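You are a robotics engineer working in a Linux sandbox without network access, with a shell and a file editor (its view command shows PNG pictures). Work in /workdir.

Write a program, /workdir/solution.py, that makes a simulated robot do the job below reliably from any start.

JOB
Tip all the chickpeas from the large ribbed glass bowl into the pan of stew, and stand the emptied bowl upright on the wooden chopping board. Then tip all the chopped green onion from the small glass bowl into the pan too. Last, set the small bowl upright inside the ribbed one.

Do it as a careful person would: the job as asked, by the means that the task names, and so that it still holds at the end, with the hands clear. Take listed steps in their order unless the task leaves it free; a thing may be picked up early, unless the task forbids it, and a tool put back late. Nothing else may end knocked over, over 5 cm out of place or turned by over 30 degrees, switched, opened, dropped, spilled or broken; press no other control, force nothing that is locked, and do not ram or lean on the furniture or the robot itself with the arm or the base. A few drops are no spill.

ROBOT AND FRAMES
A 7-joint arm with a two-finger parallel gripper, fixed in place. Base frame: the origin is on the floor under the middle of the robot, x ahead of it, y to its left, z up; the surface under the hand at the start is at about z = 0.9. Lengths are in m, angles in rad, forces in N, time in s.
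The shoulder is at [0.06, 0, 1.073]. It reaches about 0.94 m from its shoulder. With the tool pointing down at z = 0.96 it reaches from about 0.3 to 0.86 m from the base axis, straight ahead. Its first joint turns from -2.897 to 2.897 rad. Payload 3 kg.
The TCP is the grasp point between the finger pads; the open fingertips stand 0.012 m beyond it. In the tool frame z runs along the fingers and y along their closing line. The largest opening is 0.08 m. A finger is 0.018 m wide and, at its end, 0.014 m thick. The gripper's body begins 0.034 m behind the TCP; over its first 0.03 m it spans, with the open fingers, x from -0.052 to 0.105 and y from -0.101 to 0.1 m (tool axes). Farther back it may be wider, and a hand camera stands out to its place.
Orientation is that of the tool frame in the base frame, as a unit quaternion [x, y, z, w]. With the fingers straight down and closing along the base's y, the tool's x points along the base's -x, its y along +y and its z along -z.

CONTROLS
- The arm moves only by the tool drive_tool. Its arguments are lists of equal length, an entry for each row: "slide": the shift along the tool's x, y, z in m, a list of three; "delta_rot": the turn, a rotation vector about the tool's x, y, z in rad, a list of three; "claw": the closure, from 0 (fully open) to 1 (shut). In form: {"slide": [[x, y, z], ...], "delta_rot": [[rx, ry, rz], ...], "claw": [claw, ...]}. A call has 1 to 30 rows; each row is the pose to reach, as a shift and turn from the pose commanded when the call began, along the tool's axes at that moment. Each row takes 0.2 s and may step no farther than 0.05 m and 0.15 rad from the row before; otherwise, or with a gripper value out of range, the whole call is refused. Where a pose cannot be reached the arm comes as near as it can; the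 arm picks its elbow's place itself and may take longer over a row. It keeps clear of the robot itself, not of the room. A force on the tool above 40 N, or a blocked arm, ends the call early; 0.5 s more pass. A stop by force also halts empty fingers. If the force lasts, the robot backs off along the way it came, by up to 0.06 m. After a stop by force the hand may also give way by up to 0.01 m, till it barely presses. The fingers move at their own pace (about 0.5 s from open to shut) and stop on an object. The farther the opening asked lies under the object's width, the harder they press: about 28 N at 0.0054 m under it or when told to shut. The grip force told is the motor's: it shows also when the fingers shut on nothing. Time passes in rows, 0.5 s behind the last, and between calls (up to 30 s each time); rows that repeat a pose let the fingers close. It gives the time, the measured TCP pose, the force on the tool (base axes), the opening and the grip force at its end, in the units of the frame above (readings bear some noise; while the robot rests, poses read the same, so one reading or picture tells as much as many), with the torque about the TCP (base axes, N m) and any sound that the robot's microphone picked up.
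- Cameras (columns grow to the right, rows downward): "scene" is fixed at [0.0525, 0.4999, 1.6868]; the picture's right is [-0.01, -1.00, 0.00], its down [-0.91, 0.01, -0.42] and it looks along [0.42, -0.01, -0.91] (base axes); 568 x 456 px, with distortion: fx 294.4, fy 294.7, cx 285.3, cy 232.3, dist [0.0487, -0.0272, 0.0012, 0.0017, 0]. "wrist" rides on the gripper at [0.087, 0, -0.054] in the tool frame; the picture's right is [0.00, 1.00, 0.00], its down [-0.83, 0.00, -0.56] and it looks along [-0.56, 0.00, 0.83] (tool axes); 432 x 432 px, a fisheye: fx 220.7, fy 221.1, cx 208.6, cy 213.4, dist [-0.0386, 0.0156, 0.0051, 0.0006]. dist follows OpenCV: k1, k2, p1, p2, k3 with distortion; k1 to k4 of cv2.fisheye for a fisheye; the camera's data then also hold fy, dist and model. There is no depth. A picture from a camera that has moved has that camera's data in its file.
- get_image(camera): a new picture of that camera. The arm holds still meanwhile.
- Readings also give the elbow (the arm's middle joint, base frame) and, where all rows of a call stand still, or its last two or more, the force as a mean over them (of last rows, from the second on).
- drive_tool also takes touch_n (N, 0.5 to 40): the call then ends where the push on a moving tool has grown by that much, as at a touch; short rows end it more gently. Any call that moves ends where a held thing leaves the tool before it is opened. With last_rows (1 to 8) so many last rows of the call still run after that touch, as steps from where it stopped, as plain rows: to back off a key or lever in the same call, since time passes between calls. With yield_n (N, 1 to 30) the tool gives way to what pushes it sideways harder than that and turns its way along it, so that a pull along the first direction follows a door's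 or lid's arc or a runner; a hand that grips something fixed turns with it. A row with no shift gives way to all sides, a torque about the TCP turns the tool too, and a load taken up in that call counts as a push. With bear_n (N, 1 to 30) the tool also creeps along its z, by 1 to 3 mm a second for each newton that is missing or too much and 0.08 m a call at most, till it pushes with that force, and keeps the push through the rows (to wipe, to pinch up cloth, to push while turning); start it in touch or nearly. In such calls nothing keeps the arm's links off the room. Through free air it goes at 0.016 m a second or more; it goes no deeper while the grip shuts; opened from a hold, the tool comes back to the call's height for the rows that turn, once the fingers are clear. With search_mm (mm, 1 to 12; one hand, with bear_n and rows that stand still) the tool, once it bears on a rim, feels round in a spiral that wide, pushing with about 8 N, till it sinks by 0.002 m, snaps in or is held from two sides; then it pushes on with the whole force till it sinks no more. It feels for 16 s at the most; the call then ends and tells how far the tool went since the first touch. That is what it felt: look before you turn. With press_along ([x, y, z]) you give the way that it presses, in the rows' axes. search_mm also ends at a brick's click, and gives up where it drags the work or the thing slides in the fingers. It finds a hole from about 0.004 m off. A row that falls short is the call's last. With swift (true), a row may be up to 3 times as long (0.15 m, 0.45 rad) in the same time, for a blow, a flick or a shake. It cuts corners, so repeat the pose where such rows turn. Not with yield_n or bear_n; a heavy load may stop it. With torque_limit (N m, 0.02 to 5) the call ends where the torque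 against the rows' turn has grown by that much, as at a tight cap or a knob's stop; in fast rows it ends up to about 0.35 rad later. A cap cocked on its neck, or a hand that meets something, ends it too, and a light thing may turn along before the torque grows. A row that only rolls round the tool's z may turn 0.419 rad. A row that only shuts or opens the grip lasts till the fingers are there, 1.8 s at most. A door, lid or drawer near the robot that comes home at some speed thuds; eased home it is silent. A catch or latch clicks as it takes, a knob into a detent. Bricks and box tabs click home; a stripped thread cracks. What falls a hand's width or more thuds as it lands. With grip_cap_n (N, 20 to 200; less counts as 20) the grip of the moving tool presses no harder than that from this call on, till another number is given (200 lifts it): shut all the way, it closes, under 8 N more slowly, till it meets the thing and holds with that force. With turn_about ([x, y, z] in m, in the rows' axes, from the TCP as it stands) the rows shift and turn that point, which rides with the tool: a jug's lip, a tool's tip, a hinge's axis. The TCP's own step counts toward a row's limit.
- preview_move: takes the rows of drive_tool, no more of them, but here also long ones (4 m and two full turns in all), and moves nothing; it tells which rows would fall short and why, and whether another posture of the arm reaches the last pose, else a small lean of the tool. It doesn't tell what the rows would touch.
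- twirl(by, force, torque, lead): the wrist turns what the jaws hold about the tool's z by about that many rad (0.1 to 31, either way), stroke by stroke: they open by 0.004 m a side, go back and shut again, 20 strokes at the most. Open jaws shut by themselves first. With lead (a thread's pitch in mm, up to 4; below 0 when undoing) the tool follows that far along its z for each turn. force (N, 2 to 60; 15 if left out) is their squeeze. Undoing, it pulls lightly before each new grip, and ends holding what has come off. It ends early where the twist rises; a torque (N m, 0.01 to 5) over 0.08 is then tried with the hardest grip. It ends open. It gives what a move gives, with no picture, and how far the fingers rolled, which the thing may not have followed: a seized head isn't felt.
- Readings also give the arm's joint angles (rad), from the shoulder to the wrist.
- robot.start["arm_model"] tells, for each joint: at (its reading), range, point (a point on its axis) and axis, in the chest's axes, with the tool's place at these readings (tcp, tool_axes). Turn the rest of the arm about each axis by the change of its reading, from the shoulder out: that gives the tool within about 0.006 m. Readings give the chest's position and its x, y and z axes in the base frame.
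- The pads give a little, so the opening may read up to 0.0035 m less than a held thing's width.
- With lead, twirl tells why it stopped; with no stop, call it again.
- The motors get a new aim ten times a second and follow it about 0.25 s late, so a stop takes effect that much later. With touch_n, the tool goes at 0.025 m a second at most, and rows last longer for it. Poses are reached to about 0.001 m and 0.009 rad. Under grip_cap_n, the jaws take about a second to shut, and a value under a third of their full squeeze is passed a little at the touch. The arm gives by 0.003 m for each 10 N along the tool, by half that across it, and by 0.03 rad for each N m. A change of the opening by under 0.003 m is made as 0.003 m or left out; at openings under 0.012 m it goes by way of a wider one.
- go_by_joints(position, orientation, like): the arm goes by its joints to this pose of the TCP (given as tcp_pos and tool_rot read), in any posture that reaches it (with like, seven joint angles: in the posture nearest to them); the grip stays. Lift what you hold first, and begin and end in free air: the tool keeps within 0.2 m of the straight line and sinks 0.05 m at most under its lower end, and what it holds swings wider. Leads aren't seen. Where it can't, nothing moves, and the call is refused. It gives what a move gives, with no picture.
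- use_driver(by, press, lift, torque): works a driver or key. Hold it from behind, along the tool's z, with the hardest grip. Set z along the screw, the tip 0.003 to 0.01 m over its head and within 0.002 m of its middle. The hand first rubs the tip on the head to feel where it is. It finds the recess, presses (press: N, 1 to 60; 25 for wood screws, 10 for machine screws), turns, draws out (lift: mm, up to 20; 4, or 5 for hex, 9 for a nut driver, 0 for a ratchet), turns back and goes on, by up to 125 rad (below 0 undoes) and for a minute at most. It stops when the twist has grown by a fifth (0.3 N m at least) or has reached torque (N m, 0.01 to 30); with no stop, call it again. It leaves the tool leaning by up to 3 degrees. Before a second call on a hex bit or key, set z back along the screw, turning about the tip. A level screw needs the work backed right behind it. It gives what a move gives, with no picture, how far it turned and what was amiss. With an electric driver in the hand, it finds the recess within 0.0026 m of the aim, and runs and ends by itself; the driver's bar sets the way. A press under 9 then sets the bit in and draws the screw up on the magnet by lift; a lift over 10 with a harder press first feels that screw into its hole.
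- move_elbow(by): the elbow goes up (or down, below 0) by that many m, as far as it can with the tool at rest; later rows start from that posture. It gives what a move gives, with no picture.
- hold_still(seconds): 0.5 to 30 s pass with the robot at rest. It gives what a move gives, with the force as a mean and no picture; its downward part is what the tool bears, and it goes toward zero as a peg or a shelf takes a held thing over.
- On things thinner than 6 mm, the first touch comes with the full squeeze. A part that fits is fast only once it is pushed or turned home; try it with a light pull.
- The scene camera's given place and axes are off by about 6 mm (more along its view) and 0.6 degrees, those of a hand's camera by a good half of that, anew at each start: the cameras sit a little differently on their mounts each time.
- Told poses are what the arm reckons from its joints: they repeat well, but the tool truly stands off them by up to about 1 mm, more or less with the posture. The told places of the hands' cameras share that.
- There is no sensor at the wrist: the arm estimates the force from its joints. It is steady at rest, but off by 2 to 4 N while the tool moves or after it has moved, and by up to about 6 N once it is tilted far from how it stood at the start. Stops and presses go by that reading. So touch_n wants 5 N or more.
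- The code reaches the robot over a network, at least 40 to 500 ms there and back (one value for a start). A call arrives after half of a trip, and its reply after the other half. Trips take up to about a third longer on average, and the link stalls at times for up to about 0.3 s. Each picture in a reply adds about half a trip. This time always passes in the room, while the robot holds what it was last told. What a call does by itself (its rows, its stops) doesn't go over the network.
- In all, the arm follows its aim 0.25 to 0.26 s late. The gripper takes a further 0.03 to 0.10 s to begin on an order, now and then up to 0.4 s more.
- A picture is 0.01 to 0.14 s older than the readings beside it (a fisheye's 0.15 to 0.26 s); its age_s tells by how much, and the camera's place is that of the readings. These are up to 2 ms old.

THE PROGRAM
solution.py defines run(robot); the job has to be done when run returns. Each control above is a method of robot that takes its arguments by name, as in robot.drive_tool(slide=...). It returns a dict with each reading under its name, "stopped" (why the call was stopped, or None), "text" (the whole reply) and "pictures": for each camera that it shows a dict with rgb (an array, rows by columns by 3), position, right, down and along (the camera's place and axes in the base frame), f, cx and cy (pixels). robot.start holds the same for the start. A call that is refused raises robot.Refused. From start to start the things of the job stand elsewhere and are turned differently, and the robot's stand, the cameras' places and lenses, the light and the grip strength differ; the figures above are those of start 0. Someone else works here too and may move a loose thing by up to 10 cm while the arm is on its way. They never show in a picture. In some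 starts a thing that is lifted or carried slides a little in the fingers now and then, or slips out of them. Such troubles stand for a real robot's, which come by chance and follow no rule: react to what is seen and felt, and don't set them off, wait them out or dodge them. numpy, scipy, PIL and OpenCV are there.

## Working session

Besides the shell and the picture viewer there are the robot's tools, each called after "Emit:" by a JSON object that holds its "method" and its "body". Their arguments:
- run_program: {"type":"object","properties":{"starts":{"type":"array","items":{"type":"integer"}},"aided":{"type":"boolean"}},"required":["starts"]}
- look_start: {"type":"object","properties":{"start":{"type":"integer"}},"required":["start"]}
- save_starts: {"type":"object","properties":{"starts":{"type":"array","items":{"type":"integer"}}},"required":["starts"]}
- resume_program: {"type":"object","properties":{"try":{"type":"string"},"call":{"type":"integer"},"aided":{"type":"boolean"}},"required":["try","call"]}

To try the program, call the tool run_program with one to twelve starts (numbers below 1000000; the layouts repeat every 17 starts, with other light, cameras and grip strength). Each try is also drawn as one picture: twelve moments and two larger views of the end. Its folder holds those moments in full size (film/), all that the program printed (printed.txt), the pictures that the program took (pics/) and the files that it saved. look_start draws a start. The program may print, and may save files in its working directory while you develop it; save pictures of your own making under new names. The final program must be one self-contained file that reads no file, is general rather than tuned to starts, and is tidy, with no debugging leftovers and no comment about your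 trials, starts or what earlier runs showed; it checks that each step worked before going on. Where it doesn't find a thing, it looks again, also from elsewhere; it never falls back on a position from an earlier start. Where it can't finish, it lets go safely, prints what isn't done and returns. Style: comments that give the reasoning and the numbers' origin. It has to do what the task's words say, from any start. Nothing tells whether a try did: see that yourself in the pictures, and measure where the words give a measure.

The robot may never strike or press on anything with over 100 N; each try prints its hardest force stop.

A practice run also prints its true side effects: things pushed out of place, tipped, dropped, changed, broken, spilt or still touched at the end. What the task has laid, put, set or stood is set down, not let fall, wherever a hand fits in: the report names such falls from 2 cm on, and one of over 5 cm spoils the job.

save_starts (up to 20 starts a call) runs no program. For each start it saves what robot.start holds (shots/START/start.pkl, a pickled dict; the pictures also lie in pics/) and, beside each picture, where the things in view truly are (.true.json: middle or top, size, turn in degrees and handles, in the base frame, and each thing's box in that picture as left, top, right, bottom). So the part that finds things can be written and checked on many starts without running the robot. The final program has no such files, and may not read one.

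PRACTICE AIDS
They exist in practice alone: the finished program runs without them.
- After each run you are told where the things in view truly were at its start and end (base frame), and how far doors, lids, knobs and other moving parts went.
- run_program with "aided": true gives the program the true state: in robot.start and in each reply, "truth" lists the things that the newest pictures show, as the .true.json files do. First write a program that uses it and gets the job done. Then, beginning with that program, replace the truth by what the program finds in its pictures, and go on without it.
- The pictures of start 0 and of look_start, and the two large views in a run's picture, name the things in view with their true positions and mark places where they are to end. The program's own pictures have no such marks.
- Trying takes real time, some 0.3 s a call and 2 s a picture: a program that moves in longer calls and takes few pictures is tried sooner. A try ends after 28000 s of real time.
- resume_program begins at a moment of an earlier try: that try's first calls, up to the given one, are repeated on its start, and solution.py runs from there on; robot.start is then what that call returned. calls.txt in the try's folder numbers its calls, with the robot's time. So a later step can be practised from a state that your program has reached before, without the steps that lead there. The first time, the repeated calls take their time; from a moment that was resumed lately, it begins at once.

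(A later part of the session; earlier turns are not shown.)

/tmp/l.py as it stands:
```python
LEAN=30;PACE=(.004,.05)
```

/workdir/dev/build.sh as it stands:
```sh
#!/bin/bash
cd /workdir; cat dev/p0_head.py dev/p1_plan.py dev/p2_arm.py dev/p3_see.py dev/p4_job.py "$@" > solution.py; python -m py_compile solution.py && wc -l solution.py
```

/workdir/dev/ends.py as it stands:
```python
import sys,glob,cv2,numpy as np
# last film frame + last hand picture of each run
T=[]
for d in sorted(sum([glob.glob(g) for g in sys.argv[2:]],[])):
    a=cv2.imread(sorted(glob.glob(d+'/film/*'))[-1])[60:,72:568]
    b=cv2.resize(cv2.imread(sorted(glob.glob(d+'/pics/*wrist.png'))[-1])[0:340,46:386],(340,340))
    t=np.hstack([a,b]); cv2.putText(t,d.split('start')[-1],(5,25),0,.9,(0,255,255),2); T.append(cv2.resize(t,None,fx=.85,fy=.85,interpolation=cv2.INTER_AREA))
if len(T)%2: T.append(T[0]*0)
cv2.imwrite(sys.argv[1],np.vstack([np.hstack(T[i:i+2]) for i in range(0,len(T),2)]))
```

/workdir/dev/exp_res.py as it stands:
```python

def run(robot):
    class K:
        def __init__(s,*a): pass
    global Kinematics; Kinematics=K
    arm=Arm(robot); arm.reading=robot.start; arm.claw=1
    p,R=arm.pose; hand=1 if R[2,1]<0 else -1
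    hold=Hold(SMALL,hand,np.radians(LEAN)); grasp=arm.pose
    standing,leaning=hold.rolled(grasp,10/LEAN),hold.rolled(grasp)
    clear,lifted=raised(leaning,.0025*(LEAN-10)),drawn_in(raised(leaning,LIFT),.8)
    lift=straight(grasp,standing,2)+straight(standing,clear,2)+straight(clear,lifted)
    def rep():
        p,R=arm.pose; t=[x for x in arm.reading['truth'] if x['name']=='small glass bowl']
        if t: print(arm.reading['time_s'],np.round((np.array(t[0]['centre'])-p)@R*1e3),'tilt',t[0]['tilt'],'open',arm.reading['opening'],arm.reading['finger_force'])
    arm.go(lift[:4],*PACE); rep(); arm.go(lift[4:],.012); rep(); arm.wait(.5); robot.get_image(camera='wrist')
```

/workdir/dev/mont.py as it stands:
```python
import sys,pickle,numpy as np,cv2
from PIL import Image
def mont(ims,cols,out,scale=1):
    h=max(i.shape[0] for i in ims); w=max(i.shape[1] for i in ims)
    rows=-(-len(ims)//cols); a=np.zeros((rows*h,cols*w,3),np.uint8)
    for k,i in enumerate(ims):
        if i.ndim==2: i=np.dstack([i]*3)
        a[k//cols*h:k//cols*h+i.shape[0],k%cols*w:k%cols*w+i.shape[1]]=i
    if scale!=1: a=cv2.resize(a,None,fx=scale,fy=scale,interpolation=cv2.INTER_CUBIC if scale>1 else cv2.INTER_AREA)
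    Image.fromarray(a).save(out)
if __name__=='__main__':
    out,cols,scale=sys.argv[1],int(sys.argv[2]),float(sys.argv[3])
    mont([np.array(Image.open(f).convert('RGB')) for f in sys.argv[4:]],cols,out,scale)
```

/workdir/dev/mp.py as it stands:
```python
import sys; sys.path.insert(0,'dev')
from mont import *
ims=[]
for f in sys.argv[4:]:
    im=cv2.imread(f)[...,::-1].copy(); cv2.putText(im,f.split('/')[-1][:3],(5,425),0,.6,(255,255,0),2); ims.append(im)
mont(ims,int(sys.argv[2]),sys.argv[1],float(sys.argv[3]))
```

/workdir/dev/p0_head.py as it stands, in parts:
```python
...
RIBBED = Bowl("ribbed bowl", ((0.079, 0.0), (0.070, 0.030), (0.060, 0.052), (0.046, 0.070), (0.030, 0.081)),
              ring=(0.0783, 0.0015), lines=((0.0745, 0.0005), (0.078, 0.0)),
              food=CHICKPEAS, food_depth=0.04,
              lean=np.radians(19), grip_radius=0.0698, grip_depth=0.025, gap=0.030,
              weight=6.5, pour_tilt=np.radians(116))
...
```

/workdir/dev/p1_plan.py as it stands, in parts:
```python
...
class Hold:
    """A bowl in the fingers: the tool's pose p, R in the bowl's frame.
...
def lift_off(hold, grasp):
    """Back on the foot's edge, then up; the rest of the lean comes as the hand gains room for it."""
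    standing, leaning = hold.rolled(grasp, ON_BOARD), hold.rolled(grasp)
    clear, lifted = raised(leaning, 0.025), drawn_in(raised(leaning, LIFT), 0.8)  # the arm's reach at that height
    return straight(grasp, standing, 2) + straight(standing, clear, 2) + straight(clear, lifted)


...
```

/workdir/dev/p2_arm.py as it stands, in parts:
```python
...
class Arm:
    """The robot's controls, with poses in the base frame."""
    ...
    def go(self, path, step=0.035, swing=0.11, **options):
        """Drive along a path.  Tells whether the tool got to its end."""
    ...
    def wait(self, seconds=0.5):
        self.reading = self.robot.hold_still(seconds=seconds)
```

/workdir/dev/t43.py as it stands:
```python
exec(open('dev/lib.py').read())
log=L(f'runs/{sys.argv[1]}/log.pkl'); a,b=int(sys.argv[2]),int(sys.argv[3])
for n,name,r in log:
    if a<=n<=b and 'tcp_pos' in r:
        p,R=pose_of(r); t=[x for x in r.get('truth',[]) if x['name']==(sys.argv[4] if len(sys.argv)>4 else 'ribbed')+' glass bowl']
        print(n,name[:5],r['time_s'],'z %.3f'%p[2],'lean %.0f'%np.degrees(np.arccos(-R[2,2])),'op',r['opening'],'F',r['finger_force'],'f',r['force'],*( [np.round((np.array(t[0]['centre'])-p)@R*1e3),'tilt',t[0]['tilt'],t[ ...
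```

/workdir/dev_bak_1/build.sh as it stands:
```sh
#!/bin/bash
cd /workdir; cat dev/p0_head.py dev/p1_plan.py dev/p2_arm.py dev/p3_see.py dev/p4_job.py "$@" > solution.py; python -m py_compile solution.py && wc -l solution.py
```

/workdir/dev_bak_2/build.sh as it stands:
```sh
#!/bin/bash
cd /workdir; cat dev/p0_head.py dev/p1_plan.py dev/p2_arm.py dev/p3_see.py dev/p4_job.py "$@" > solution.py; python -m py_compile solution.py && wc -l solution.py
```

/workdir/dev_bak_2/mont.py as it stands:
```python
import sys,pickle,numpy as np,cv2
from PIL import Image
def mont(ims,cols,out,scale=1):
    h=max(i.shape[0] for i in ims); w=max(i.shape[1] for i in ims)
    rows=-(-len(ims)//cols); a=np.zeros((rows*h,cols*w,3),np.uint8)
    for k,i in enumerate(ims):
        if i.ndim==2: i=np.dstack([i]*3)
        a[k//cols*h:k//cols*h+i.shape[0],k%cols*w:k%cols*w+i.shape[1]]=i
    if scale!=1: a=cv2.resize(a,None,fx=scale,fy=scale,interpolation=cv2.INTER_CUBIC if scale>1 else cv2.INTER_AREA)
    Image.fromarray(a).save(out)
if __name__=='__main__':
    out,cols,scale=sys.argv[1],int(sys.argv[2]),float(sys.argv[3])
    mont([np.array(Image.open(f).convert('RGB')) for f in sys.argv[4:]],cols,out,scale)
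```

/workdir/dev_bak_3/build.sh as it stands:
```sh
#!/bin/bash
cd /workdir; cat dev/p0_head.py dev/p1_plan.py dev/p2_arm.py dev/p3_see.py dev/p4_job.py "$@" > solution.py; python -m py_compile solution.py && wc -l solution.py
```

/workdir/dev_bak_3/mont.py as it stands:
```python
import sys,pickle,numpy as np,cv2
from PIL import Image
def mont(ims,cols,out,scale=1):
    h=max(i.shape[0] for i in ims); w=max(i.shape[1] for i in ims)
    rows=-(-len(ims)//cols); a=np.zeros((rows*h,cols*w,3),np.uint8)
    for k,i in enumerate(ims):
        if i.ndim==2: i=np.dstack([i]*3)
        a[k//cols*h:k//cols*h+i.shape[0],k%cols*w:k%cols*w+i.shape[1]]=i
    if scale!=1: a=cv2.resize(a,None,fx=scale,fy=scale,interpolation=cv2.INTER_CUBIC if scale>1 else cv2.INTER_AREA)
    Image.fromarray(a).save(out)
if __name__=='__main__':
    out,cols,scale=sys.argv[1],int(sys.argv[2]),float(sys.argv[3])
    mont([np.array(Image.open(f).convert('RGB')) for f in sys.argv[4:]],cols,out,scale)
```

View /tmp/m.png

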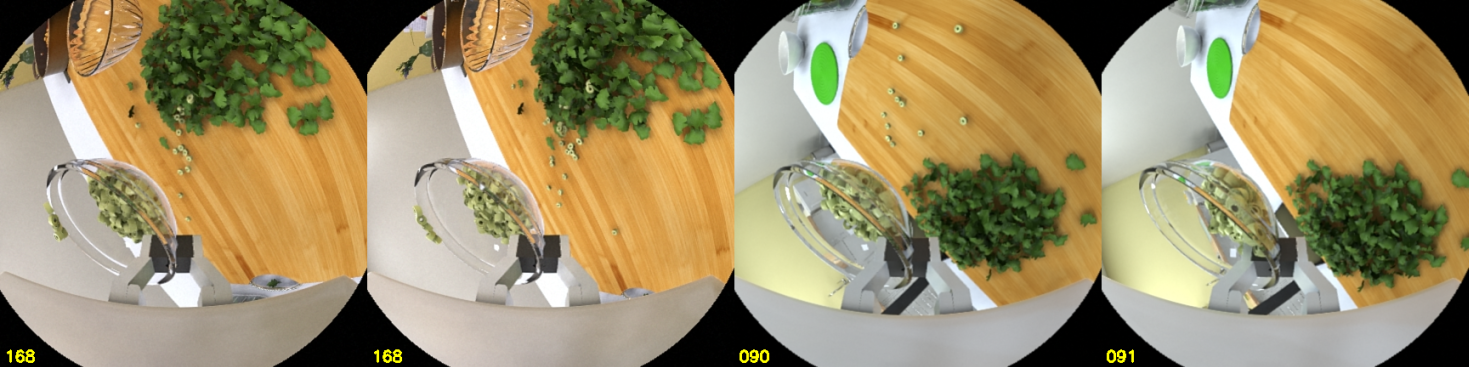

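```bash
cd /workdir; for r in runs/04[23]_* runs/033_*; do grep -H 'SLID small' $r/printed.txt | sed 's|runs/||; s|/printed.txt||'; done | cut -c1-100; for r in 045_start105 052_start113 043_start53 042_start20 042_start39; do echo $r $(awk '{print $1":"substr($4,1,1)}' runs/$r/calls.txt | sed -n 55,125p | tr '\n' ' ' | grep -oE '[0-9]+:h [0-9]+:g [0-9]+:d [0-9]+:d [0-9]+:h [0-9]+:g [0-9]+:p' | cut -d: -f1 | tr '\n' ' '); done; python dev/ends.py /tmp/e.png 'runs/045*'; python - <<'E'
import cv2,glob,numpy as np
T=[]
for d in sorted(glob.glob('/workdir/runs/045*')):
    a=cv2.imread(sorted(glob.glob(d+'/film/*'))[-1])[60:,72:568]; a=a.copy(); cv2.putText(a,d[-3:],(5,25),0,.9,(0,255,255),2); T.append(a)
cv2.imwrite('/tmp/e.png',np.vstack([np.hstack(T[i:i+3]) for i in range(0,12,3)]))
E
```

```text
042_start20:  # 80 180.6 SLID small  [ 0. -1.  6.] tilt 0 z 1.068 open 0.0032
042_start20:  # 84 187.8 SLID small  [ 0. -0.  8.] tilt 14 z 1.076 open 0.0028
042_start31:  # 86 190.8 SLID small  [ 0. -0.  7.] tilt 14 z 0.963 open 0.0031
042_start39:  # 75 151.9 SLID small  [-0.  0.  9.] tilt 44 z 1.032 open 0.0031
042_start39:  # 79 167.9 SLID small  [2. 0. 5.] tilt 3 z 1.06 open 0.0028
042_start45:  # 72 151.0 SLID small  [-1.  0. 14.] tilt 19 z 1.07 open 0.0032
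042_start45:  # 76 159.6 SLID small  [0. 3. 6.] tilt 8 z 1.07 open 0.0028
042_start47:  # 74 146.7 SLID small  [-2. -1.  6.] tilt 43 z 1.033 open 0.0033
042_start47:  # 78 162.8 SLID small  [-3.  1.  8.] tilt 5 z 1.06 open 0.003
043_start48:  # 67 128.2 SLID small  [-0.  1.  5.] tilt 20 z 0.974 open 0.0039
043_start48:  # 68 131.2 SLID small  [-0.  0.  6.] tilt 20 z 1.073 open 0.0035
043_start48:  # 122 252.0 SLID small  [-0.  1.  5.] tilt 15 z 1.085 open 0.0035
043_start50:  # 68 132.8 SLID small  [ 1. -0.  4.] tilt 20 z 1.078 open 0.0036
043_start53:  # 73 135.7 SLID small  [-0.  0.  7.] tilt 19 z 1.075 open 0.0034
043_start53:  # 74 138.1 SLID small  [0. 0. 7.] tilt 20 z 1.069 open 0.0031
043_start53:  # 125 243.2 SLID small  [ 0. -0.  5.] tilt 15 z 1.083 open 0.0034
033_start33:  # 73 167.6 SLID small  [-1.  0. 10.] tilt 1 z 1.063 open 0.0033
033_start33:  # 79 177.8 SLID small  [0. 1. 5.] tilt 2 z 1.069 open 0.0032
045_start105 64 108
052_start113 56 99
043_start53 66 107
042_start20 66
042_start39 64
```

View /tmp/e.png

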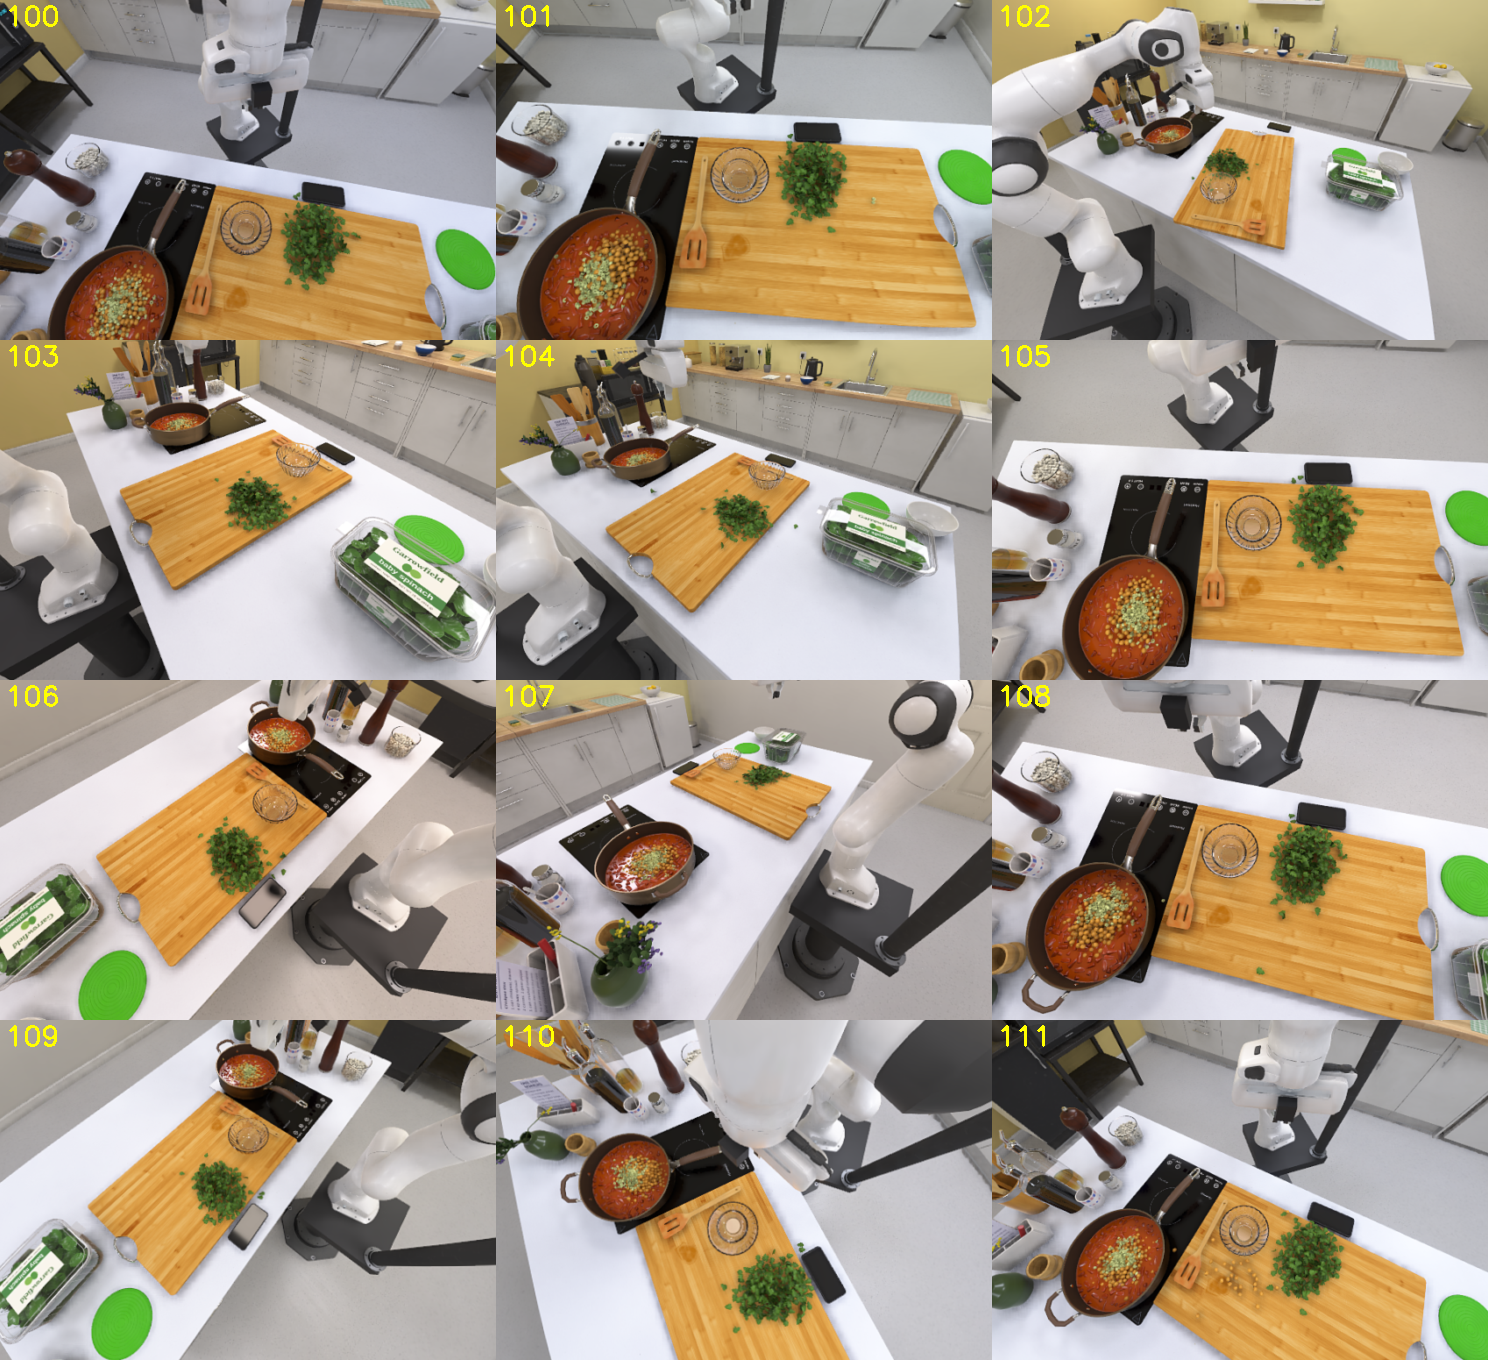

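```bash
cd /workdir; dev/build.sh /tmp/l.py dev/exp_res.py
```

```text
1214 solution.py
```

Emit:
{"method": "resume_program", "body": {"try": "043_start48", "call": 65, "aided": true}}

```text
start 48: the program ran to its end; ended at 133 s after 4 calls; force stops 0; side effects: onion bowl is still touched; picture: runs/057_start48/film.png
truly, at the start (base frame, m): ribbed glass bowl middle [0.281, 0.497, 0.963], turned -35.0 degrees; saute pan middle [0.612, 0.407, 0.966], turned -146.0 degrees; bamboo chopping board middle [0.179, 0.71, 0.911], turned -45.0 degrees; small glass bowl middle [0.082, 0.744, 0.946], turned -45.0 degrees; chickpea bowl top [0.281, 0.497, 0.928], turned -35.0 degrees; phone middle [-0.043, 0.535, 0.905], turned -43.0 degrees
truly, at the end (base frame, m): ribbed glass bowl middle [0.279, 0.5, 0.963], turned -34.0 degrees; saute pan middle [0.612, 0.407, 0.966], turned -146.0 degrees; bamboo chopping board middle [0.179, 0.71, 0.911], turned -45.0 degrees; small glass bowl middle [0.088, 0.739, 1.076], turned -49.0 degrees; chickpea bowl top [0.279, 0.5, 0.928], turned -34.0 degrees; phone middle [-0.043, 0.535, 0.905], turned -43.0 degrees; slotted wooden spatula middle [0.41, 0.473, 0.929], turned 48.0 degrees
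truly, parts that move: pepper mill head turns from 0 (shut) to 360 (open) degrees: -0 at the start, -0 to -0 on the way, -0 at the end; hob power key slides from 0 (shut) to 2 (open) mm: -0 at the start, -0 to -0 on the way, -0 at the end; rear zone key slides from 0 (shut) to 2 (open) mm: -0 at the start, -0 to -0 on the way, -0 at the end; front zone key slides from 0 (shut) to 2 (open) mm: -0 at the start, -0 to -0 on the way, -0 at the end
128.7 [  0. -39.  39.] tilt 30 open 0.0035 21.4
131.3 [ -0. -38.  39.] tilt 29 open 0.0035 21.0
```

Emit:
{"method": "resume_program", "body": {"try": "045_start105", "call": 64, "aided": true}}

```text
start 105: the program ran to its end; ended at 135 s after 4 calls; force stops 0; side effects: onion bowl is still touched; picture: runs/058_start105/film.png
truly, at the start (base frame, m): ribbed glass bowl middle [0.281, 0.567, 0.963], turned -35.0 degrees; saute pan middle [0.612, 0.478, 0.966], turned -146.0 degrees; bamboo chopping board middle [0.179, 0.78, 0.911], turned -45.0 degrees; small glass bowl middle [0.082, 0.815, 0.946], turned -45.0 degrees; chickpea bowl top [0.281, 0.567, 0.928], turned -35.0 degrees; phone middle [-0.042, 0.605, 0.905], turned -43.0 degrees
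truly, at the end (base frame, m): ribbed glass bowl middle [0.281, 0.569, 0.963], turned -50.0 degrees; saute pan middle [0.612, 0.478, 0.966], turned -147.0 degrees; bamboo chopping board middle [0.179, 0.78, 0.911], turned -45.0 degrees; small glass bowl middle [0.096, 0.811, 1.084], turned -53.0 degrees; chickpea bowl top [0.281, 0.569, 0.928], turned -50.0 degrees; phone middle [-0.042, 0.605, 0.905], turned -43.0 degrees; slotted wooden spatula middle [0.41, 0.543, 0.929], turned 48.0 degrees
truly, parts that move: pepper mill head turns from 0 (shut) to 360 (open) degrees: -0 at the start, -0 to -0 on the way, -0 at the end; hob power key slides from 0 (shut) to 2 (open) mm: -0 at the start, -0 to -0 on the way, -0 at the end; rear zone key slides from 0 (shut) to 2 (open) mm: -0 at the start, -0 to -0 on the way, -0 at the end; minus key slides from 0 (shut) to 2 (open) mm: -0 at the start, -0 to -0 on the way, -0 at the end; plus key slides from 0 (shut) to 2 (open) mm: -0 at the start, -0 to -0 on the way, -0 at the end
130.8 [ 2. 40. 28.] tilt 30 open 0.0046 29.7
133.4 [ 2. 40. 29.] tilt 30 open 0.0046 29.4
```

Emit:
{"method": "resume_program", "body": {"try": "052_start113", "call": 99, "aided": true}}

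```text
start 113: the program ran to its end; ended at 191 s after 4 calls; force stops 0; side effects: onion bowl is still touched; picture: runs/059_start113/film.png
truly, at the start (base frame, m): ribbed glass bowl middle [0.281, 0.497, 0.963], turned -35.0 degrees; saute pan middle [0.612, 0.407, 0.966], turned -146.0 degrees; bamboo chopping board middle [0.179, 0.71, 0.911], turned -45.0 degrees; small glass bowl middle [0.082, 0.744, 0.946], turned -45.0 degrees; chickpea bowl top [0.281, 0.497, 0.928], turned -35.0 degrees
truly, at the end (base frame, m): ribbed glass bowl middle [0.282, 0.499, 0.963], turned -70.0 degrees; saute pan middle [0.612, 0.407, 0.966], turned -146.0 degrees; bamboo chopping board middle [0.179, 0.71, 0.911], turned -45.0 degrees; small glass bowl middle [0.096, 0.74, 1.083], turned -48.0 degrees; chickpea bowl top [0.282, 0.499, 0.928], turned -70.0 degrees; phone middle [-0.043, 0.535, 0.905], turned -43.0 degrees; slotted wooden spatula middle [0.41, 0.473, 0.929], turned 48.0 degrees
truly, parts that move: pepper mill head turns from 0 (shut) to 360 (open) degrees: -0 at the start, -0 to -0 on the way, -0 at the end; hob power key slides from 0 (shut) to 2 (open) mm: -0 at the start, -0 to -0 on the way, -0 at the end; rear zone key slides from 0 (shut) to 2 (open) mm: -0 at the start, -0 to -0 on the way, -0 at the end; minus key slides from 0 (shut) to 2 (open) mm: -0 at the start, -0 to -0 on the way, -0 at the end; plus key slides from 0 (shut) to 2 (open) mm: -0 at the start, -0 to -0 on the way, -0 at the end; top tool cabinet drawer slides from 0 (shut) to 475 (open) mm: 0 at the start, 0 to 0 on the way, 0 at the end
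187.1 [  0. -39.  26.] tilt 30 open 0.0035 35.6
189.5 [  0. -39.  27.] tilt 29 open 0.0035 35.9
```

```bash
cd /workdir; python dev/mp.py /tmp/m.png 3 1 $(for r in 057_start48 058_start105 059_start113; do ls runs/$r/pics/*wrist.png | tail -1; done); cp dev/solution_052.py solution.py
```

```text
(no output)
```

View /tmp/m.png

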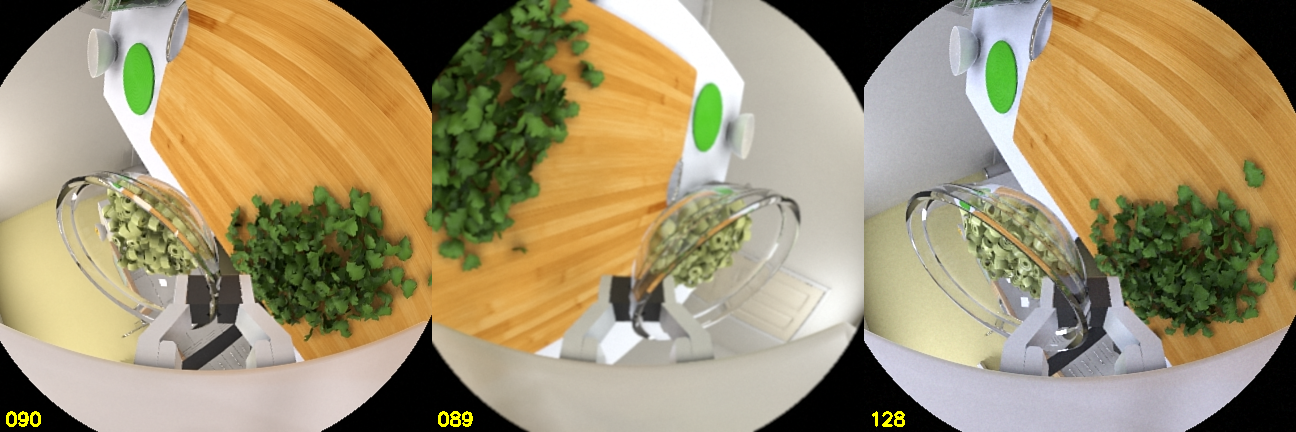

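```bash
cd /workdir; python dev/t43.py 051_start103 90 94 | cut -c1-60; cat > dev/exp_res2.py <<'E'

def run(robot):
    class K:
        def __init__(s,*a): pass
    global Kinematics; Kinematics=K
    arm=Arm(robot); arm.reading=robot.start; arm.claw=1
    p,R=arm.pose; hold=Hold(RIBBED,1 if R[2,1]<0 else -1,np.radians(LEAN))
    lift=lift_off(hold,arm.pose)
    def rep():
        p,R=arm.pose; t=[x for x in arm.reading['truth'] if x['name']=='ribbed glass bowl']
        if t: print(arm.reading['time_s'],np.round((np.array(t[0]['centre'])-p)@R*1e3),'tilt',t[0]['tilt'],'open',arm.reading['opening'],arm.reading['finger_force'],arm.reading['stopped'])
    arm.go(lift[:4],.004,.05); rep(); arm.go(lift[4:],.012); rep(); arm.wait(.5); robot.get_image(camera='wrist')
E
echo 'LEAN=0' > /tmp/l.py; dev/build.sh /tmp/l.py dev/exp_res2.py
```

```text
90 drive 167.2 z 0.978 lean 19 op 0.0299 F 0.1 f [0.4, -1.4,
91 drive 168.3 z 0.978 lean 19 op 0.0037 F 24.0 f [0.9, -1.0
92 hold_ 169.4 z 0.978 lean 19 op 0.0037 F 23.6 f [0.7, -1.0
94 drive 172.3 z 0.985 lean 39 op 0.012 F 0.9 f [-0.8, -2.6,
1211 solution.py
```

Emit:
{"method": "resume_program", "body": {"try": "052_start123", "call": 58, "aided": true}}

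```text
start 123: the program ran to its end; ended at 107 s after 4 calls; force stops 0; side effects: none; picture: runs/060_start123/film.png
truly, at the start (base frame, m): ribbed glass bowl middle [0.5, 0.102, 0.963], turned -80.0 degrees; saute pan middle [0.67, -0.195, 0.966], turned 169.0 degrees; bamboo chopping board middle [0.578, 0.325, 0.911], turned -90.0 degrees; small glass bowl middle [0.534, 0.418, 0.946], turned -90.0 degrees; chickpea bowl top [0.5, 0.102, 0.928], turned -80.0 degrees
truly, at the end (base frame, m): ribbed glass bowl middle [0.556, 0.191, 0.963], turned -75.0 degrees; saute pan middle [0.67, -0.195, 0.966], turned 169.0 degrees; bamboo chopping board middle [0.579, 0.325, 0.911], turned -90.0 degrees; small glass bowl middle [0.534, 0.418, 0.946], turned -90.0 degrees; chickpea bowl top [0.556, 0.191, 0.928], turned -75.0 degrees; slotted wooden spatula middle [0.574, -0.006, 0.929], turned 3.0 degrees; hob power key middle [0.382, -0.086, 0.904], slid to -0.0 (shut 0.0, open 0.002); phone middle [0.298, 0.358, 0.905], turned -88.0 degrees; rear zone key middle [0.382, -0.132, 0.904], slid to -0.0 (shut 0.0, open 0.002); front zone key middle [0.382, -0.178, 0.904], slid to -0.0 (shut 0.0, open 0.002)
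truly, parts that move: pepper mill head turns from 0 (shut) to 360 (open) degrees: -0 at the start, -0 to -0 on the way, -0 at the end; hob power key slides from 0 (shut) to 2 (open) mm: -0 at the start, -0 to -0 on the way, -0 at the end; rear zone key slides from 0 (shut) to 2 (open) mm: -0 at the start, -0 to -0 on the way, -0 at the end; front zone key slides from 0 (shut) to 2 (open) mm: -0 at the start, -0 to -0 on the way, -0 at the end
103.5 [ 3. 59. 45.] tilt 1 open 0.0046 37.0 None
105.8 [  2. -77. 119.] tilt 0 open 0.0 27.8 stopped in row 10: the held thing left the tool; the commanded pose is now the measured one
```

Emit:
{"method": "resume_program", "body": {"try": "051_start35", "call": 46, "aided": true}}

```text
start 35: the program ran to its end; ended at 91 s after 4 calls; force stops 0; side effects: none; picture: runs/061_start35/film.png
truly, at the start (base frame, m): ribbed glass bowl middle [0.81, -0.121, 0.963], turned 11.0 degrees; saute pan middle [0.68, 0.445, 0.966], turned -11.0 degrees; bamboo chopping board middle [0.585, -0.048, 0.911], turned 1.0 degrees; small glass bowl middle [0.493, -0.095, 0.946], turned 1.0 degrees
truly, at the end (base frame, m): ribbed glass bowl middle [0.803, -0.089, 0.963], turned 14.0 degrees; saute pan middle [0.68, 0.445, 0.966], turned -11.0 degrees; bamboo chopping board middle [0.585, -0.048, 0.911], turned 2.0 degrees; small glass bowl middle [0.493, -0.095, 0.946], turned 1.0 degrees; chickpea bowl top [0.803, -0.089, 0.928], turned 14.0 degrees; slotted wooden spatula middle [0.916, -0.044, 0.929], turned 94.0 degrees; phone middle [1.052, -0.108, 0.905], turned 92.0 degrees
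87.2 [ -1. -60.  38.] tilt 1 open 0.0042 20.3 None
89.9 [  2.  12. 145.] tilt 0 open 0.0 15.9 stopped in row 11: the held thing left the tool; the commanded pose is now the measured one
```

```bash
cd /workdir && cp dev/solution_052.py solution.py && cmp dev/solution_052.py solution.py && python3 -m py_compile solution.py && wc -l solution.py && ls runs | tail -20
```

```text
1198 solution.py
052_start113
052_start114
052_start115
052_start116
052_start117
052_start118
052_start119
052_start120
052_start121
052_start122
052_start123
053_start123
054_start50
055_start123
056_start50
057_start48
058_start105
059_start113
060_start123
061_start35
```

```bash
cd /workdir && sed -n 1,420p solution.py
```

```text
"""Tips the chickpeas and the green onion into the pan, and nests the two emptied bowls on the board.

The hand camera finds the pan, the board and the bowls' glass rims.  Each bowl is pinched by its wall,
on a side from which the arm can also carry it and tip it: every move is picked from many candidates by
a model of the arm and a height map of the counter.  Each step is checked by sight and by feel; one
that went wrong is taken up again from what is then in the fingers and in view.

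Lengths are in m, angles in rad and places in the base frame, unless a name or comment says otherwise.
"""
from dataclasses import dataclass

import cv2
import numpy as np
from scipy import ndimage
from scipy.spatial.transform import Rotation

UP = np.array([0.0, 0.0, 1.0])
DOWN = np.diag([-1.0, 1.0, -1.0])  # the tool's axes, fingers straight down

# Measured heights and sizes of the things.  Where they stand is found in the pictures.
COUNTER_Z = 0.900
BOARD_Z = 0.922
BOARD_SIZE = (0.751, 0.457)
PAN_RADIUS = 0.148
PAN_RIM_Z = 0.985
STEW_Z = 0.94
STEW_RADIUS = 0.135
HANDLE_Z = 1.03   # the pan's long handle, which ends 0.38 m from its middle
HERBS_Z = 0.955   # the body of the heap of herbs; single leaves stand a little higher
NEST_Z = 0.928    # the ribbed bowl's floor

# Colours as ranges of redness and yellowness, the log ratios R/G and G/B.  They are taken against the
# white counter, which cancels a camera's brightness and colour cast.
WOOD = ((0.18, 0.48), (0.50, 1.00))
STEW = ((0.55, 2.00), (0.30, 2.00))
HANDLE = ((0.10, 0.40), (0.00, 0.40))
HERBS = ((-1.00, -0.15), (0.40, 2.00))
CHICKPEAS = ((0.33, 0.60), (0.76, 2.00))
ONION = ((-0.12, 0.07), (0.30, 0.62))


@dataclass(frozen=True)
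class Bowl:
    """A bowl's shape and looks, and how it is pinched: both are wider than the jaws open."""
    name: str
    outline: tuple      # (radius, depth under the rim) of the outside, rim first
    ring: tuple         # radius and half width of the dark ring that the rim shows from above
    lines: tuple        # (radius, depth) of the circles that show when it is in the fingers
    food: tuple         # colour of what it holds
    food_depth: float   # top of the food under the rim
    lean: float         # the wall's lean where the pads sit
    grip_radius: float  # middle of the wall at the TCP
    grip_depth: float   # TCP under the rim; the fingertips stay just above the food
    gap: float          # opening with which the fingers straddle the wall
    weight: float       # in N, with the food
    pour_tilt: float    # 15 degrees past the tilt at which the wall sheds the last of the food

    @property
    def radius(self):
        return self.outline[0][0]

    @property
    def height(self):
        return self.outline[-1][1]


RIBBED = Bowl("ribbed bowl", ((0.079, 0.0), (0.070, 0.030), (0.060, 0.052), (0.046, 0.070), (0.030, 0.081)),
              ring=(0.0783, 0.0015), lines=((0.0745, 0.0005), (0.078, 0.0)),
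              food=CHICKPEAS, food_depth=0.04,
              lean=np.radians(19), grip_radius=0.0698, grip_depth=0.025, gap=0.030,
              weight=6.5, pour_tilt=np.radians(116))
SMALL = Bowl("small bowl", ((0.052, 0.0), (0.051, 0.010), (0.043, 0.024), (0.036, 0.036), (0.025, 0.047)),
             ring=(0.0468, 0.002), lines=((0.0505, 0.0), (0.043, 0.007), (0.0475, 0.011)),
             food=ONION, food_depth=0.025,
             lean=np.radians(20), grip_radius=0.0455, grip_depth=0.011, gap=0.026,
             weight=3.0, pour_tilt=np.radians(122))


class Trouble(Exception):
    """A step did not work; the message says which."""


# ---------------------------------------------------------------- geometry

def turn(vector):
    """Rotation matrices for rotation vectors of any batch shape."""
    vector = np.asarray(vector, float)
    return Rotation.from_rotvec(vector.reshape(-1, 3)).as_matrix().reshape(vector.shape + (3,))


def turn_vector(matrix):
    return Rotation.from_matrix(matrix.reshape(-1, 3, 3)).as_rotvec().reshape(matrix.shape[:-1])


def about_z(angle):
    return turn(np.asarray(angle, float)[..., None] * UP)


def heading(angle):
    angle = np.asarray(angle, float)
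    return np.stack([np.cos(angle), np.sin(angle), 0 * angle], -1)


def apply(matrix, vector):
    return (matrix @ np.asarray(vector, float)[..., None])[..., 0]


def transposed(matrix):
    return np.swapaxes(matrix, -1, -2)


def wrapped(angle, middle=0.0):
    return (angle - middle + np.pi) % (2 * np.pi) - np.pi + middle


def at_height(point, z):
    return np.array([point[0], point[1], z])


def distance(a, b):
    return np.linalg.norm(a - b, axis=-1)


def combinations(*choices):
    return [c.ravel() for c in np.meshgrid(*choices, indexing="ij")]


def grip_in_bowl(bowl, hand):
    """Tool pose in the bowl's frame (origin mid-rim, x towards the grip); hand = +-1 is the camera's side."""
    s, c = np.sin(bowl.lean), np.cos(bowl.lean)
    z = np.array([-s, 0.0, -c])
    y = hand * np.array([c, 0.0, -s])
    return np.array([bowl.grip_radius, 0.0, -bowl.grip_depth]), np.column_stack([np.cross(y, z), y, z])


def rings(outline, count=12):
    """Points round a bowl, in its frame."""
    around = heading(np.arange(count) * 2 * np.pi / count)
    return np.concatenate([radius * around - depth * UP for radius, depth in outline])


# ---------------------------------------------------------------- planning

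SHOULDER_XY = np.array([0.06, 0.0, 0.0])
POLE_XY = np.array([-0.16, 0.172])  # the camera pole on the robot's own stand
TALL_Z = 1.25                       # over the tallest kitchen things (bottles, 0.335 m)
ROLL_MIDDLE = -np.pi / 4            # middle of the last joint's range
UNFIT = 1000.0                      # the cost from which a plan must not be run

# Corners of the gripper's body and of the hand camera, in the tool's frame.
HAND_POINTS = np.array(
    [(x, y, z) for x in (-0.03, 0.03) for y in (-0.101, -0.05, 0.0, 0.05, 0.101) for z in (-0.034, -0.10)]
    + [(x, y, z) for x, z in ((0.07, -0.034), (0.105, -0.034), (0.125, -0.08), (-0.052, -0.05))
       for y in (-0.025, 0.025)])


class Path:
    """A batch of tool paths: positions (candidates, steps, 3) and rotations (candidates, steps, 3, 3)."""

    def __init__(self, p, R):
        shape = np.broadcast_shapes(p.shape[:-1], R.shape[:-2])
        self.p, self.R = np.broadcast_to(p, shape + (3,)), np.broadcast_to(R, shape + (3, 3))

    def __add__(self, other):
        return Path(np.concatenate([self.p, other.p], -2), np.concatenate([self.R, other.R], -3))

    def __getitem__(self, index):
        return Path(self.p[index], self.R[index])

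    @property
    def end(self):
        return self.p[..., -1, :], self.R[..., -1, :, :]


def straight(start, goal, steps=4):
    s = np.arange(1, steps + 1)[:, None] / steps
    (p0, R0), (p1, R1) = start, goal
    swing = turn_vector(transposed(R0) @ R1)
    return Path(p0[..., None, :] + s * (p1 - p0)[..., None, :], R0[..., None, :, :] @ turn(s * swing[..., None, :]))


def sweep(start, goal, steps=14):
    """An arc round the shoulder.  The tool's yaw goes the way that the last joint allows, and apart
    from its lean, so a bowl that is level at both ends is level all the way."""
    def split(p, R):
        x, y = p[..., 0] - SHOULDER_XY[0], p[..., 1]
        azimuth, M = np.arctan2(y, x), R @ DOWN
        yaw = np.arctan2(M[..., 1, 0] - M[..., 0, 1], M[..., 0, 0] + M[..., 1, 1])
        values = azimuth, np.hypot(x, y), p[..., 2], wrapped(azimuth - yaw, ROLL_MIDDLE)
        return np.stack(np.broadcast_arrays(*values), -1), turn_vector(about_z(-yaw) @ M)

    s = np.arange(1, steps + 1)[:, None] / steps
    polar, lean = (a[..., None, :] + s * (b - a)[..., None, :] for a, b in zip(split(*start), split(*goal)))
    azimuth, reach, z, roll = np.moveaxis(polar, -1, 0)
    return Path(SHOULDER_XY + reach[..., None] * heading(azimuth) + z[..., None] * UP,
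                about_z(azimuth - roll) @ turn(lean) @ DOWN)


class Kinematics:
    """The arm's model.  Rows are tracked with least joint motion, which `follow` reproduces."""

    def __init__(self, start):
        model, chest = start["arm_model"], np.array(start["chest position"])
        self.at, self.range = np.array(model["at"]), np.array(model["range"])
        self.points, self.tcp = np.array(model["point"]) + chest, np.array(model["tcp"]) + chest
        self.axes = np.array(model["axis"]) / np.linalg.norm(model["axis"], axis=1)[:, None]
        self.tool = np.array(model["tool_axes"]).T

    def forward(self, q):
        R, t = np.tile(np.eye(3), (len(q), 1, 1)), np.zeros((len(q), 3))
        points, axes = [], []
        for i in range(7):
            points.append(R @ self.points[i] + t)
            axes.append(R @ self.axes[i])
            R = R @ turn((q[:, i] - self.at[i])[:, None] * self.axes[i])
            t = points[-1] - R @ self.points[i]
        return R @ self.tcp + t, R @ self.tool, np.stack(points, 1), np.stack(axes, 1)

    def follow(self, q, path):
        """Joint angles, joint points and axes, and the miss in m, at each step of each path."""
        q = np.broadcast_to(q, (len(path.p), 7))
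        p, R, points, axes = self.forward(q)
        trace = []
        for k in range(path.p.shape[1]):
            for _ in range(3):
                error = np.hstack([path.p[:, k] - p, turn_vector(path.R[:, k] @ transposed(R))])
                Jt = np.concatenate([np.cross(axes, p[:, None] - points), axes], 2)
                step = apply(Jt, np.linalg.solve(transposed(Jt) @ Jt + 2e-4 * np.eye(6), error[..., None])[..., 0])
                q = q + step / np.maximum(1, np.abs(step).max(1, keepdims=True) / 0.5)
                p, R, points, axes = self.forward(q)
            trace.append((q, points, axes, np.linalg.norm(path.p[:, k] - p, axis=1)))
        return [np.stack(column, 1) for column in zip(*trace)]


CELL = 0.01
GRID = np.arange(-1.2, 1.2, CELL)
GRID_XY = np.stack(np.meshgrid(GRID, GRID, indexing="ij"), -1)


def disc(centre, radius):
    return np.linalg.norm(GRID_XY - np.asarray(centre)[:2], axis=-1) <= radius


def cell_values(grid, points):
    index = np.clip(np.rint((points[..., :2] - GRID[0]) / CELL).astype(int), 0, len(GRID) - 1)
    return grid[index[..., 0], index[..., 1]]


class Room:
    """What the arm must keep off.  `top` holds the heights of the things that were seen.  Outside the
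    work area (robot, board, pan and what lies between them) anything up to TALL_Z may stand."""
    LINK_RADIUS = 0.065

    def __init__(self, top, work_area):
        self.near_top, self.far_top = (
            cv2.dilate(top, cv2.getStructuringElement(cv2.MORPH_ELLIPSE, (n, n))) for n in (3, 15))
        hull = np.zeros(top.shape, np.uint8)
        cv2.fillConvexPoly(hull, cv2.convexHull(cv2.findNonZero((work_area | disc((0, 0), 0.25)).astype(np.uint8))), 1)
        self.outside = (ndimage.distance_transform_edt(1 - hull) - ndimage.distance_transform_edt(hull)) * CELL

    def cost(self, hand, links):
        """Cost per candidate of hand points and link centres, each (candidates, steps, n, 3)."""
        cost = 0.0
        for points, radius, top, wish in ((hand, 0.0, self.near_top, 0.02),
                                          (links, self.LINK_RADIUS, self.far_top, 0.05)):
            low = points[..., 2] - radius
            clear = (low - cell_values(top, points)).min((1, 2))
            stray = np.minimum(cell_values(self.outside, points) + radius, TALL_Z - low).max((1, 2))
            pole = (np.linalg.norm(points[..., :2] - POLE_XY, axis=-1) - radius).min((1, 2))
            cost = (cost + UNFIT * ((clear < 0) | (pole < 0.04))
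                    + 4 * shortfall(clear, wish) + 4 * shortfall(pole, 0.12) + (np.maximum(stray, 0) / 0.035) ** 2)
        return cost


def shortfall(value, wish):
    """0 where the value is as large as wished, rising to 1 where it is 0."""
    return np.maximum(1 - value / wish, 0) ** 2


def path_cost(arm, room, path, q=None, load=None):
    """How awkward or risky each path is, and the postures in which they end.
    `load` holds points of a carried bowl in the tool's frame."""
    q = arm.joints if q is None else q
    Q, joints, axes, miss = arm.kinematics.follow(q, path)
    low, high = arm.kinematics.range.T
    low, high = low.copy(), high.copy()
    low[3] = 0.47   # here the elbow is straight
    high[5] = 2.7   # folded further, the hand brings its load against the forearm
    margin = np.minimum(Q - low, high - Q).min(1)
    travel = np.abs(np.diff(Q, axis=1, prepend=np.broadcast_to(q, Q[:, 0].shape)[:, None])).sum((1, 2))
    cost = (UNFIT * ((miss.max(1) > 0.004) | (margin.min(1) < 0.06))
            + 8 * shortfall(margin, 0.5).sum(1) + 0.12 * travel)

    shoulder, elbow, wrist = joints[:, :, 1], joints[:, :, 3], joints[:, :, 5]
    links = [(shoulder + elbow) / 2, elbow + 0.04 * axes[:, :, 3], elbow - 0.04 * axes[:, :, 3]]
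    links += [elbow + s * (wrist - elbow) for s in (0.25, 0.5, 0.75, 1.0)]
    links += [wrist + 0.06 * axes[:, :, 5] - back * axes[:, :, 4] for back in (0.0, 0.1)]  # the forearm's side plate
    links += [path.p - back * path.R[..., 2] for back in (0.13, 0.19, 0.25)]
    local = HAND_POINTS if load is None else np.vstack([HAND_POINTS, load])
    hand = path.p[:, :, None] + local @ transposed(path.R)
    return cost + room.cost(hand, np.stack(links, 2)), Q[:, -1]


def cheapest(arm, paths, cost, what):
    """Index of the cheapest path that the robot, which also knows its own body, finds within reach."""
    for best in np.argsort(cost)[:12]:
        if cost[best] < UNFIT and arm.can_follow(paths[best]):
            return best
    raise Trouble(f"there is no safe way to {what}")


class Hold:
    """A bowl in the fingers: the tool's pose p, R in the bowl's frame.

    A drift is the bowl's turn about the tool's x (sag) and y (swivel) and its slide along z.  It counts
    from the one that shows right after the pinch, which is the error of the camera and of the grasp."""

    def __init__(self, bowl, hand, lean_back):
        self.bowl, self.hand, self.lean_back = bowl, hand, lean_back
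        self.pinch, self.R = grip_in_bowl(bowl, hand)
        self.first_drift = self.drift = np.zeros(3)
        self.first_opening = bowl.gap
        self.in_sight = True

    def sag(self, opening):
        """A sagging bowl pries the jaws apart, with about half the pads' length as its lever."""
        return max(opening - self.first_opening, 0) / 0.015

    def drifted(self, points, drift):
        """Points of the bowl in the tool's frame, for one drift or a batch."""
        return (points - self.pinch) @ self.R @ transposed(turn(drift * [1, 1, 0])) + (drift * UP)[..., None, :]

    @property
    def slide(self):
        return self.drift[2] - self.first_drift[2]

    @property
    def p(self):
        """It follows the foot.  The few degrees of turn are left out: the bowl rights itself when let go."""
        before, now = self.drifted(-self.bowl.height * UP[None], np.array([self.first_drift, self.drift]))[:, 0]
        return self.pinch - self.R @ (now - before)

    def tool_pose(self, rim_centre, attitude):
        return rim_centre + apply(attitude, self.p), attitude @ self.R

    def bowl_pose(self, p, R):
        attitude = R @ self.R.T
        return p - apply(attitude, self.p), attitude

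    def rolled(self, pose, share=1.0):
        """The tool's pose once the bowl has rolled on its foot's edge by this share of its lean back."""
        p, R = pose
        radius, depth = self.bowl.outline[-1]
        edge = ([radius, 0, -depth] - self.p) @ self.R
        turned = R @ turn(share * self.lean_back * self.R[1])
        return p + (R - turned) @ edge, turned

    def in_tool(self, outline, count):
        return (rings(outline, count) - self.p) @ self.R

    @property
    def load(self):
        return self.in_tool(self.bowl.outline[::2], 8)


SIDES = np.arange(24) * np.pi / 12  # the sides of a bowl from which it may be held
POUR_STEPS = 12
CARRY_Z = HANDLE_Z + 0.02  # a carried bowl's foot passes over the pan's handle and the other bowl
LIFT = CARRY_Z - BOARD_Z
STAND_OFF = 0.09           # from this far back along the fingers the camera sees all of the rim
# A jolt in the fingers throws food towards the far rim, so a full bowl is carried with that rim raised,
# by less than the slope at which the food begins to run.
LEAN_BACK = np.radians(20)
ON_BOARD = 0.5             # this share of it leaves 0.01 m between hand and board at the small bowl


def pour_paths(hold, pan):
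    """Ways to tip the bowl over the pan, from level to its full tilt, and what each costs in itself.

    The food leaves over the rim at least a quarter turn from the fingers.  The lip stays 0.02 m over
    the pan's rim and short of its middle, as the food flies on a little; for a far pan it may also
    lie up to 0.045 m nearer to the robot."""
    bowl = hold.bowl
    side, lip, nearer = combinations(SIDES, np.radians(np.arange(90, 271, 22.5)), [0.0, 0.025, 0.045])
    flow = heading(side + lip)
    outward = (pan - SHOULDER_XY) * [1, 1, 0]
    landing = at_height(pan, PAN_RIM_Z + 0.02) - nearer[:, None] * outward / np.linalg.norm(outward)
    tilt = np.linspace(0, bowl.pour_tilt, POUR_STEPS)
    radius, depth = np.array(bowl.outline).T
    belly = (np.outer(np.cos(tilt), depth) + np.outer(np.sin(tilt), radius - bowl.radius)).max(1)
    belly[0] = max(belly[0], CARRY_Z + bowl.height - PAN_RIM_Z - 0.02)
    ahead = bowl.radius * np.maximum(np.cos(tilt) - np.cos(np.pi / 4), 0) - 0.03
    lip_point = landing[:, None] + ahead[:, None] * flow[:, None] + belly[:, None] * UP
    tipped = turn(tilt[:, None] * np.cross(UP, flow)[:, None])
    rim_centre = lip_point - bowl.radius * apply(tipped, flow[:, None])
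    p, R = hold.tool_pose(rim_centre, tipped @ about_z(side)[:, None])
    # Past the level the hand and wrist hang lower than the lip: the bowl rises to keep them over the pan.
    lowest = np.minimum((R[..., 2, :] @ HAND_POINTS.T).min(-1), -0.25 * R[..., 2, 2] - Room.LINK_RADIUS - 0.02)
    rise = np.maximum(PAN_RIM_Z + 0.025 - p[..., 2] - lowest, 0)
    return Path(p + rise[..., None] * UP, R), (nearer / 0.03) ** 2 + 0.5 * np.sin(lip) ** 2 + rise.max(1) / 0.04


def pour_options(arm, room, hold, pan, start, q):
    """Each carry to the pan with its pour, from a lifted bowl, and their costs."""
    pours, cost = pour_paths(hold, pan)
    paths = sweep(start, hold.rolled((pours.p[:, 0], pours.R[:, 0]))) + pours
    return paths, cost + path_cost(arm, room, paths, q, hold.load)[0]


def plan_pour(arm, room, hold, pan):
    paths, cost = pour_options(arm, room, hold, pan, arm.pose, arm.joints)
    path = paths[cheapest(arm, paths, cost, f"tip the {hold.bowl.name}")]
    return path[:-POUR_STEPS], path[-POUR_STEPS:]


def backed_off(pose, length):
    p, R = pose
    return p - length * R[..., 2], R
```

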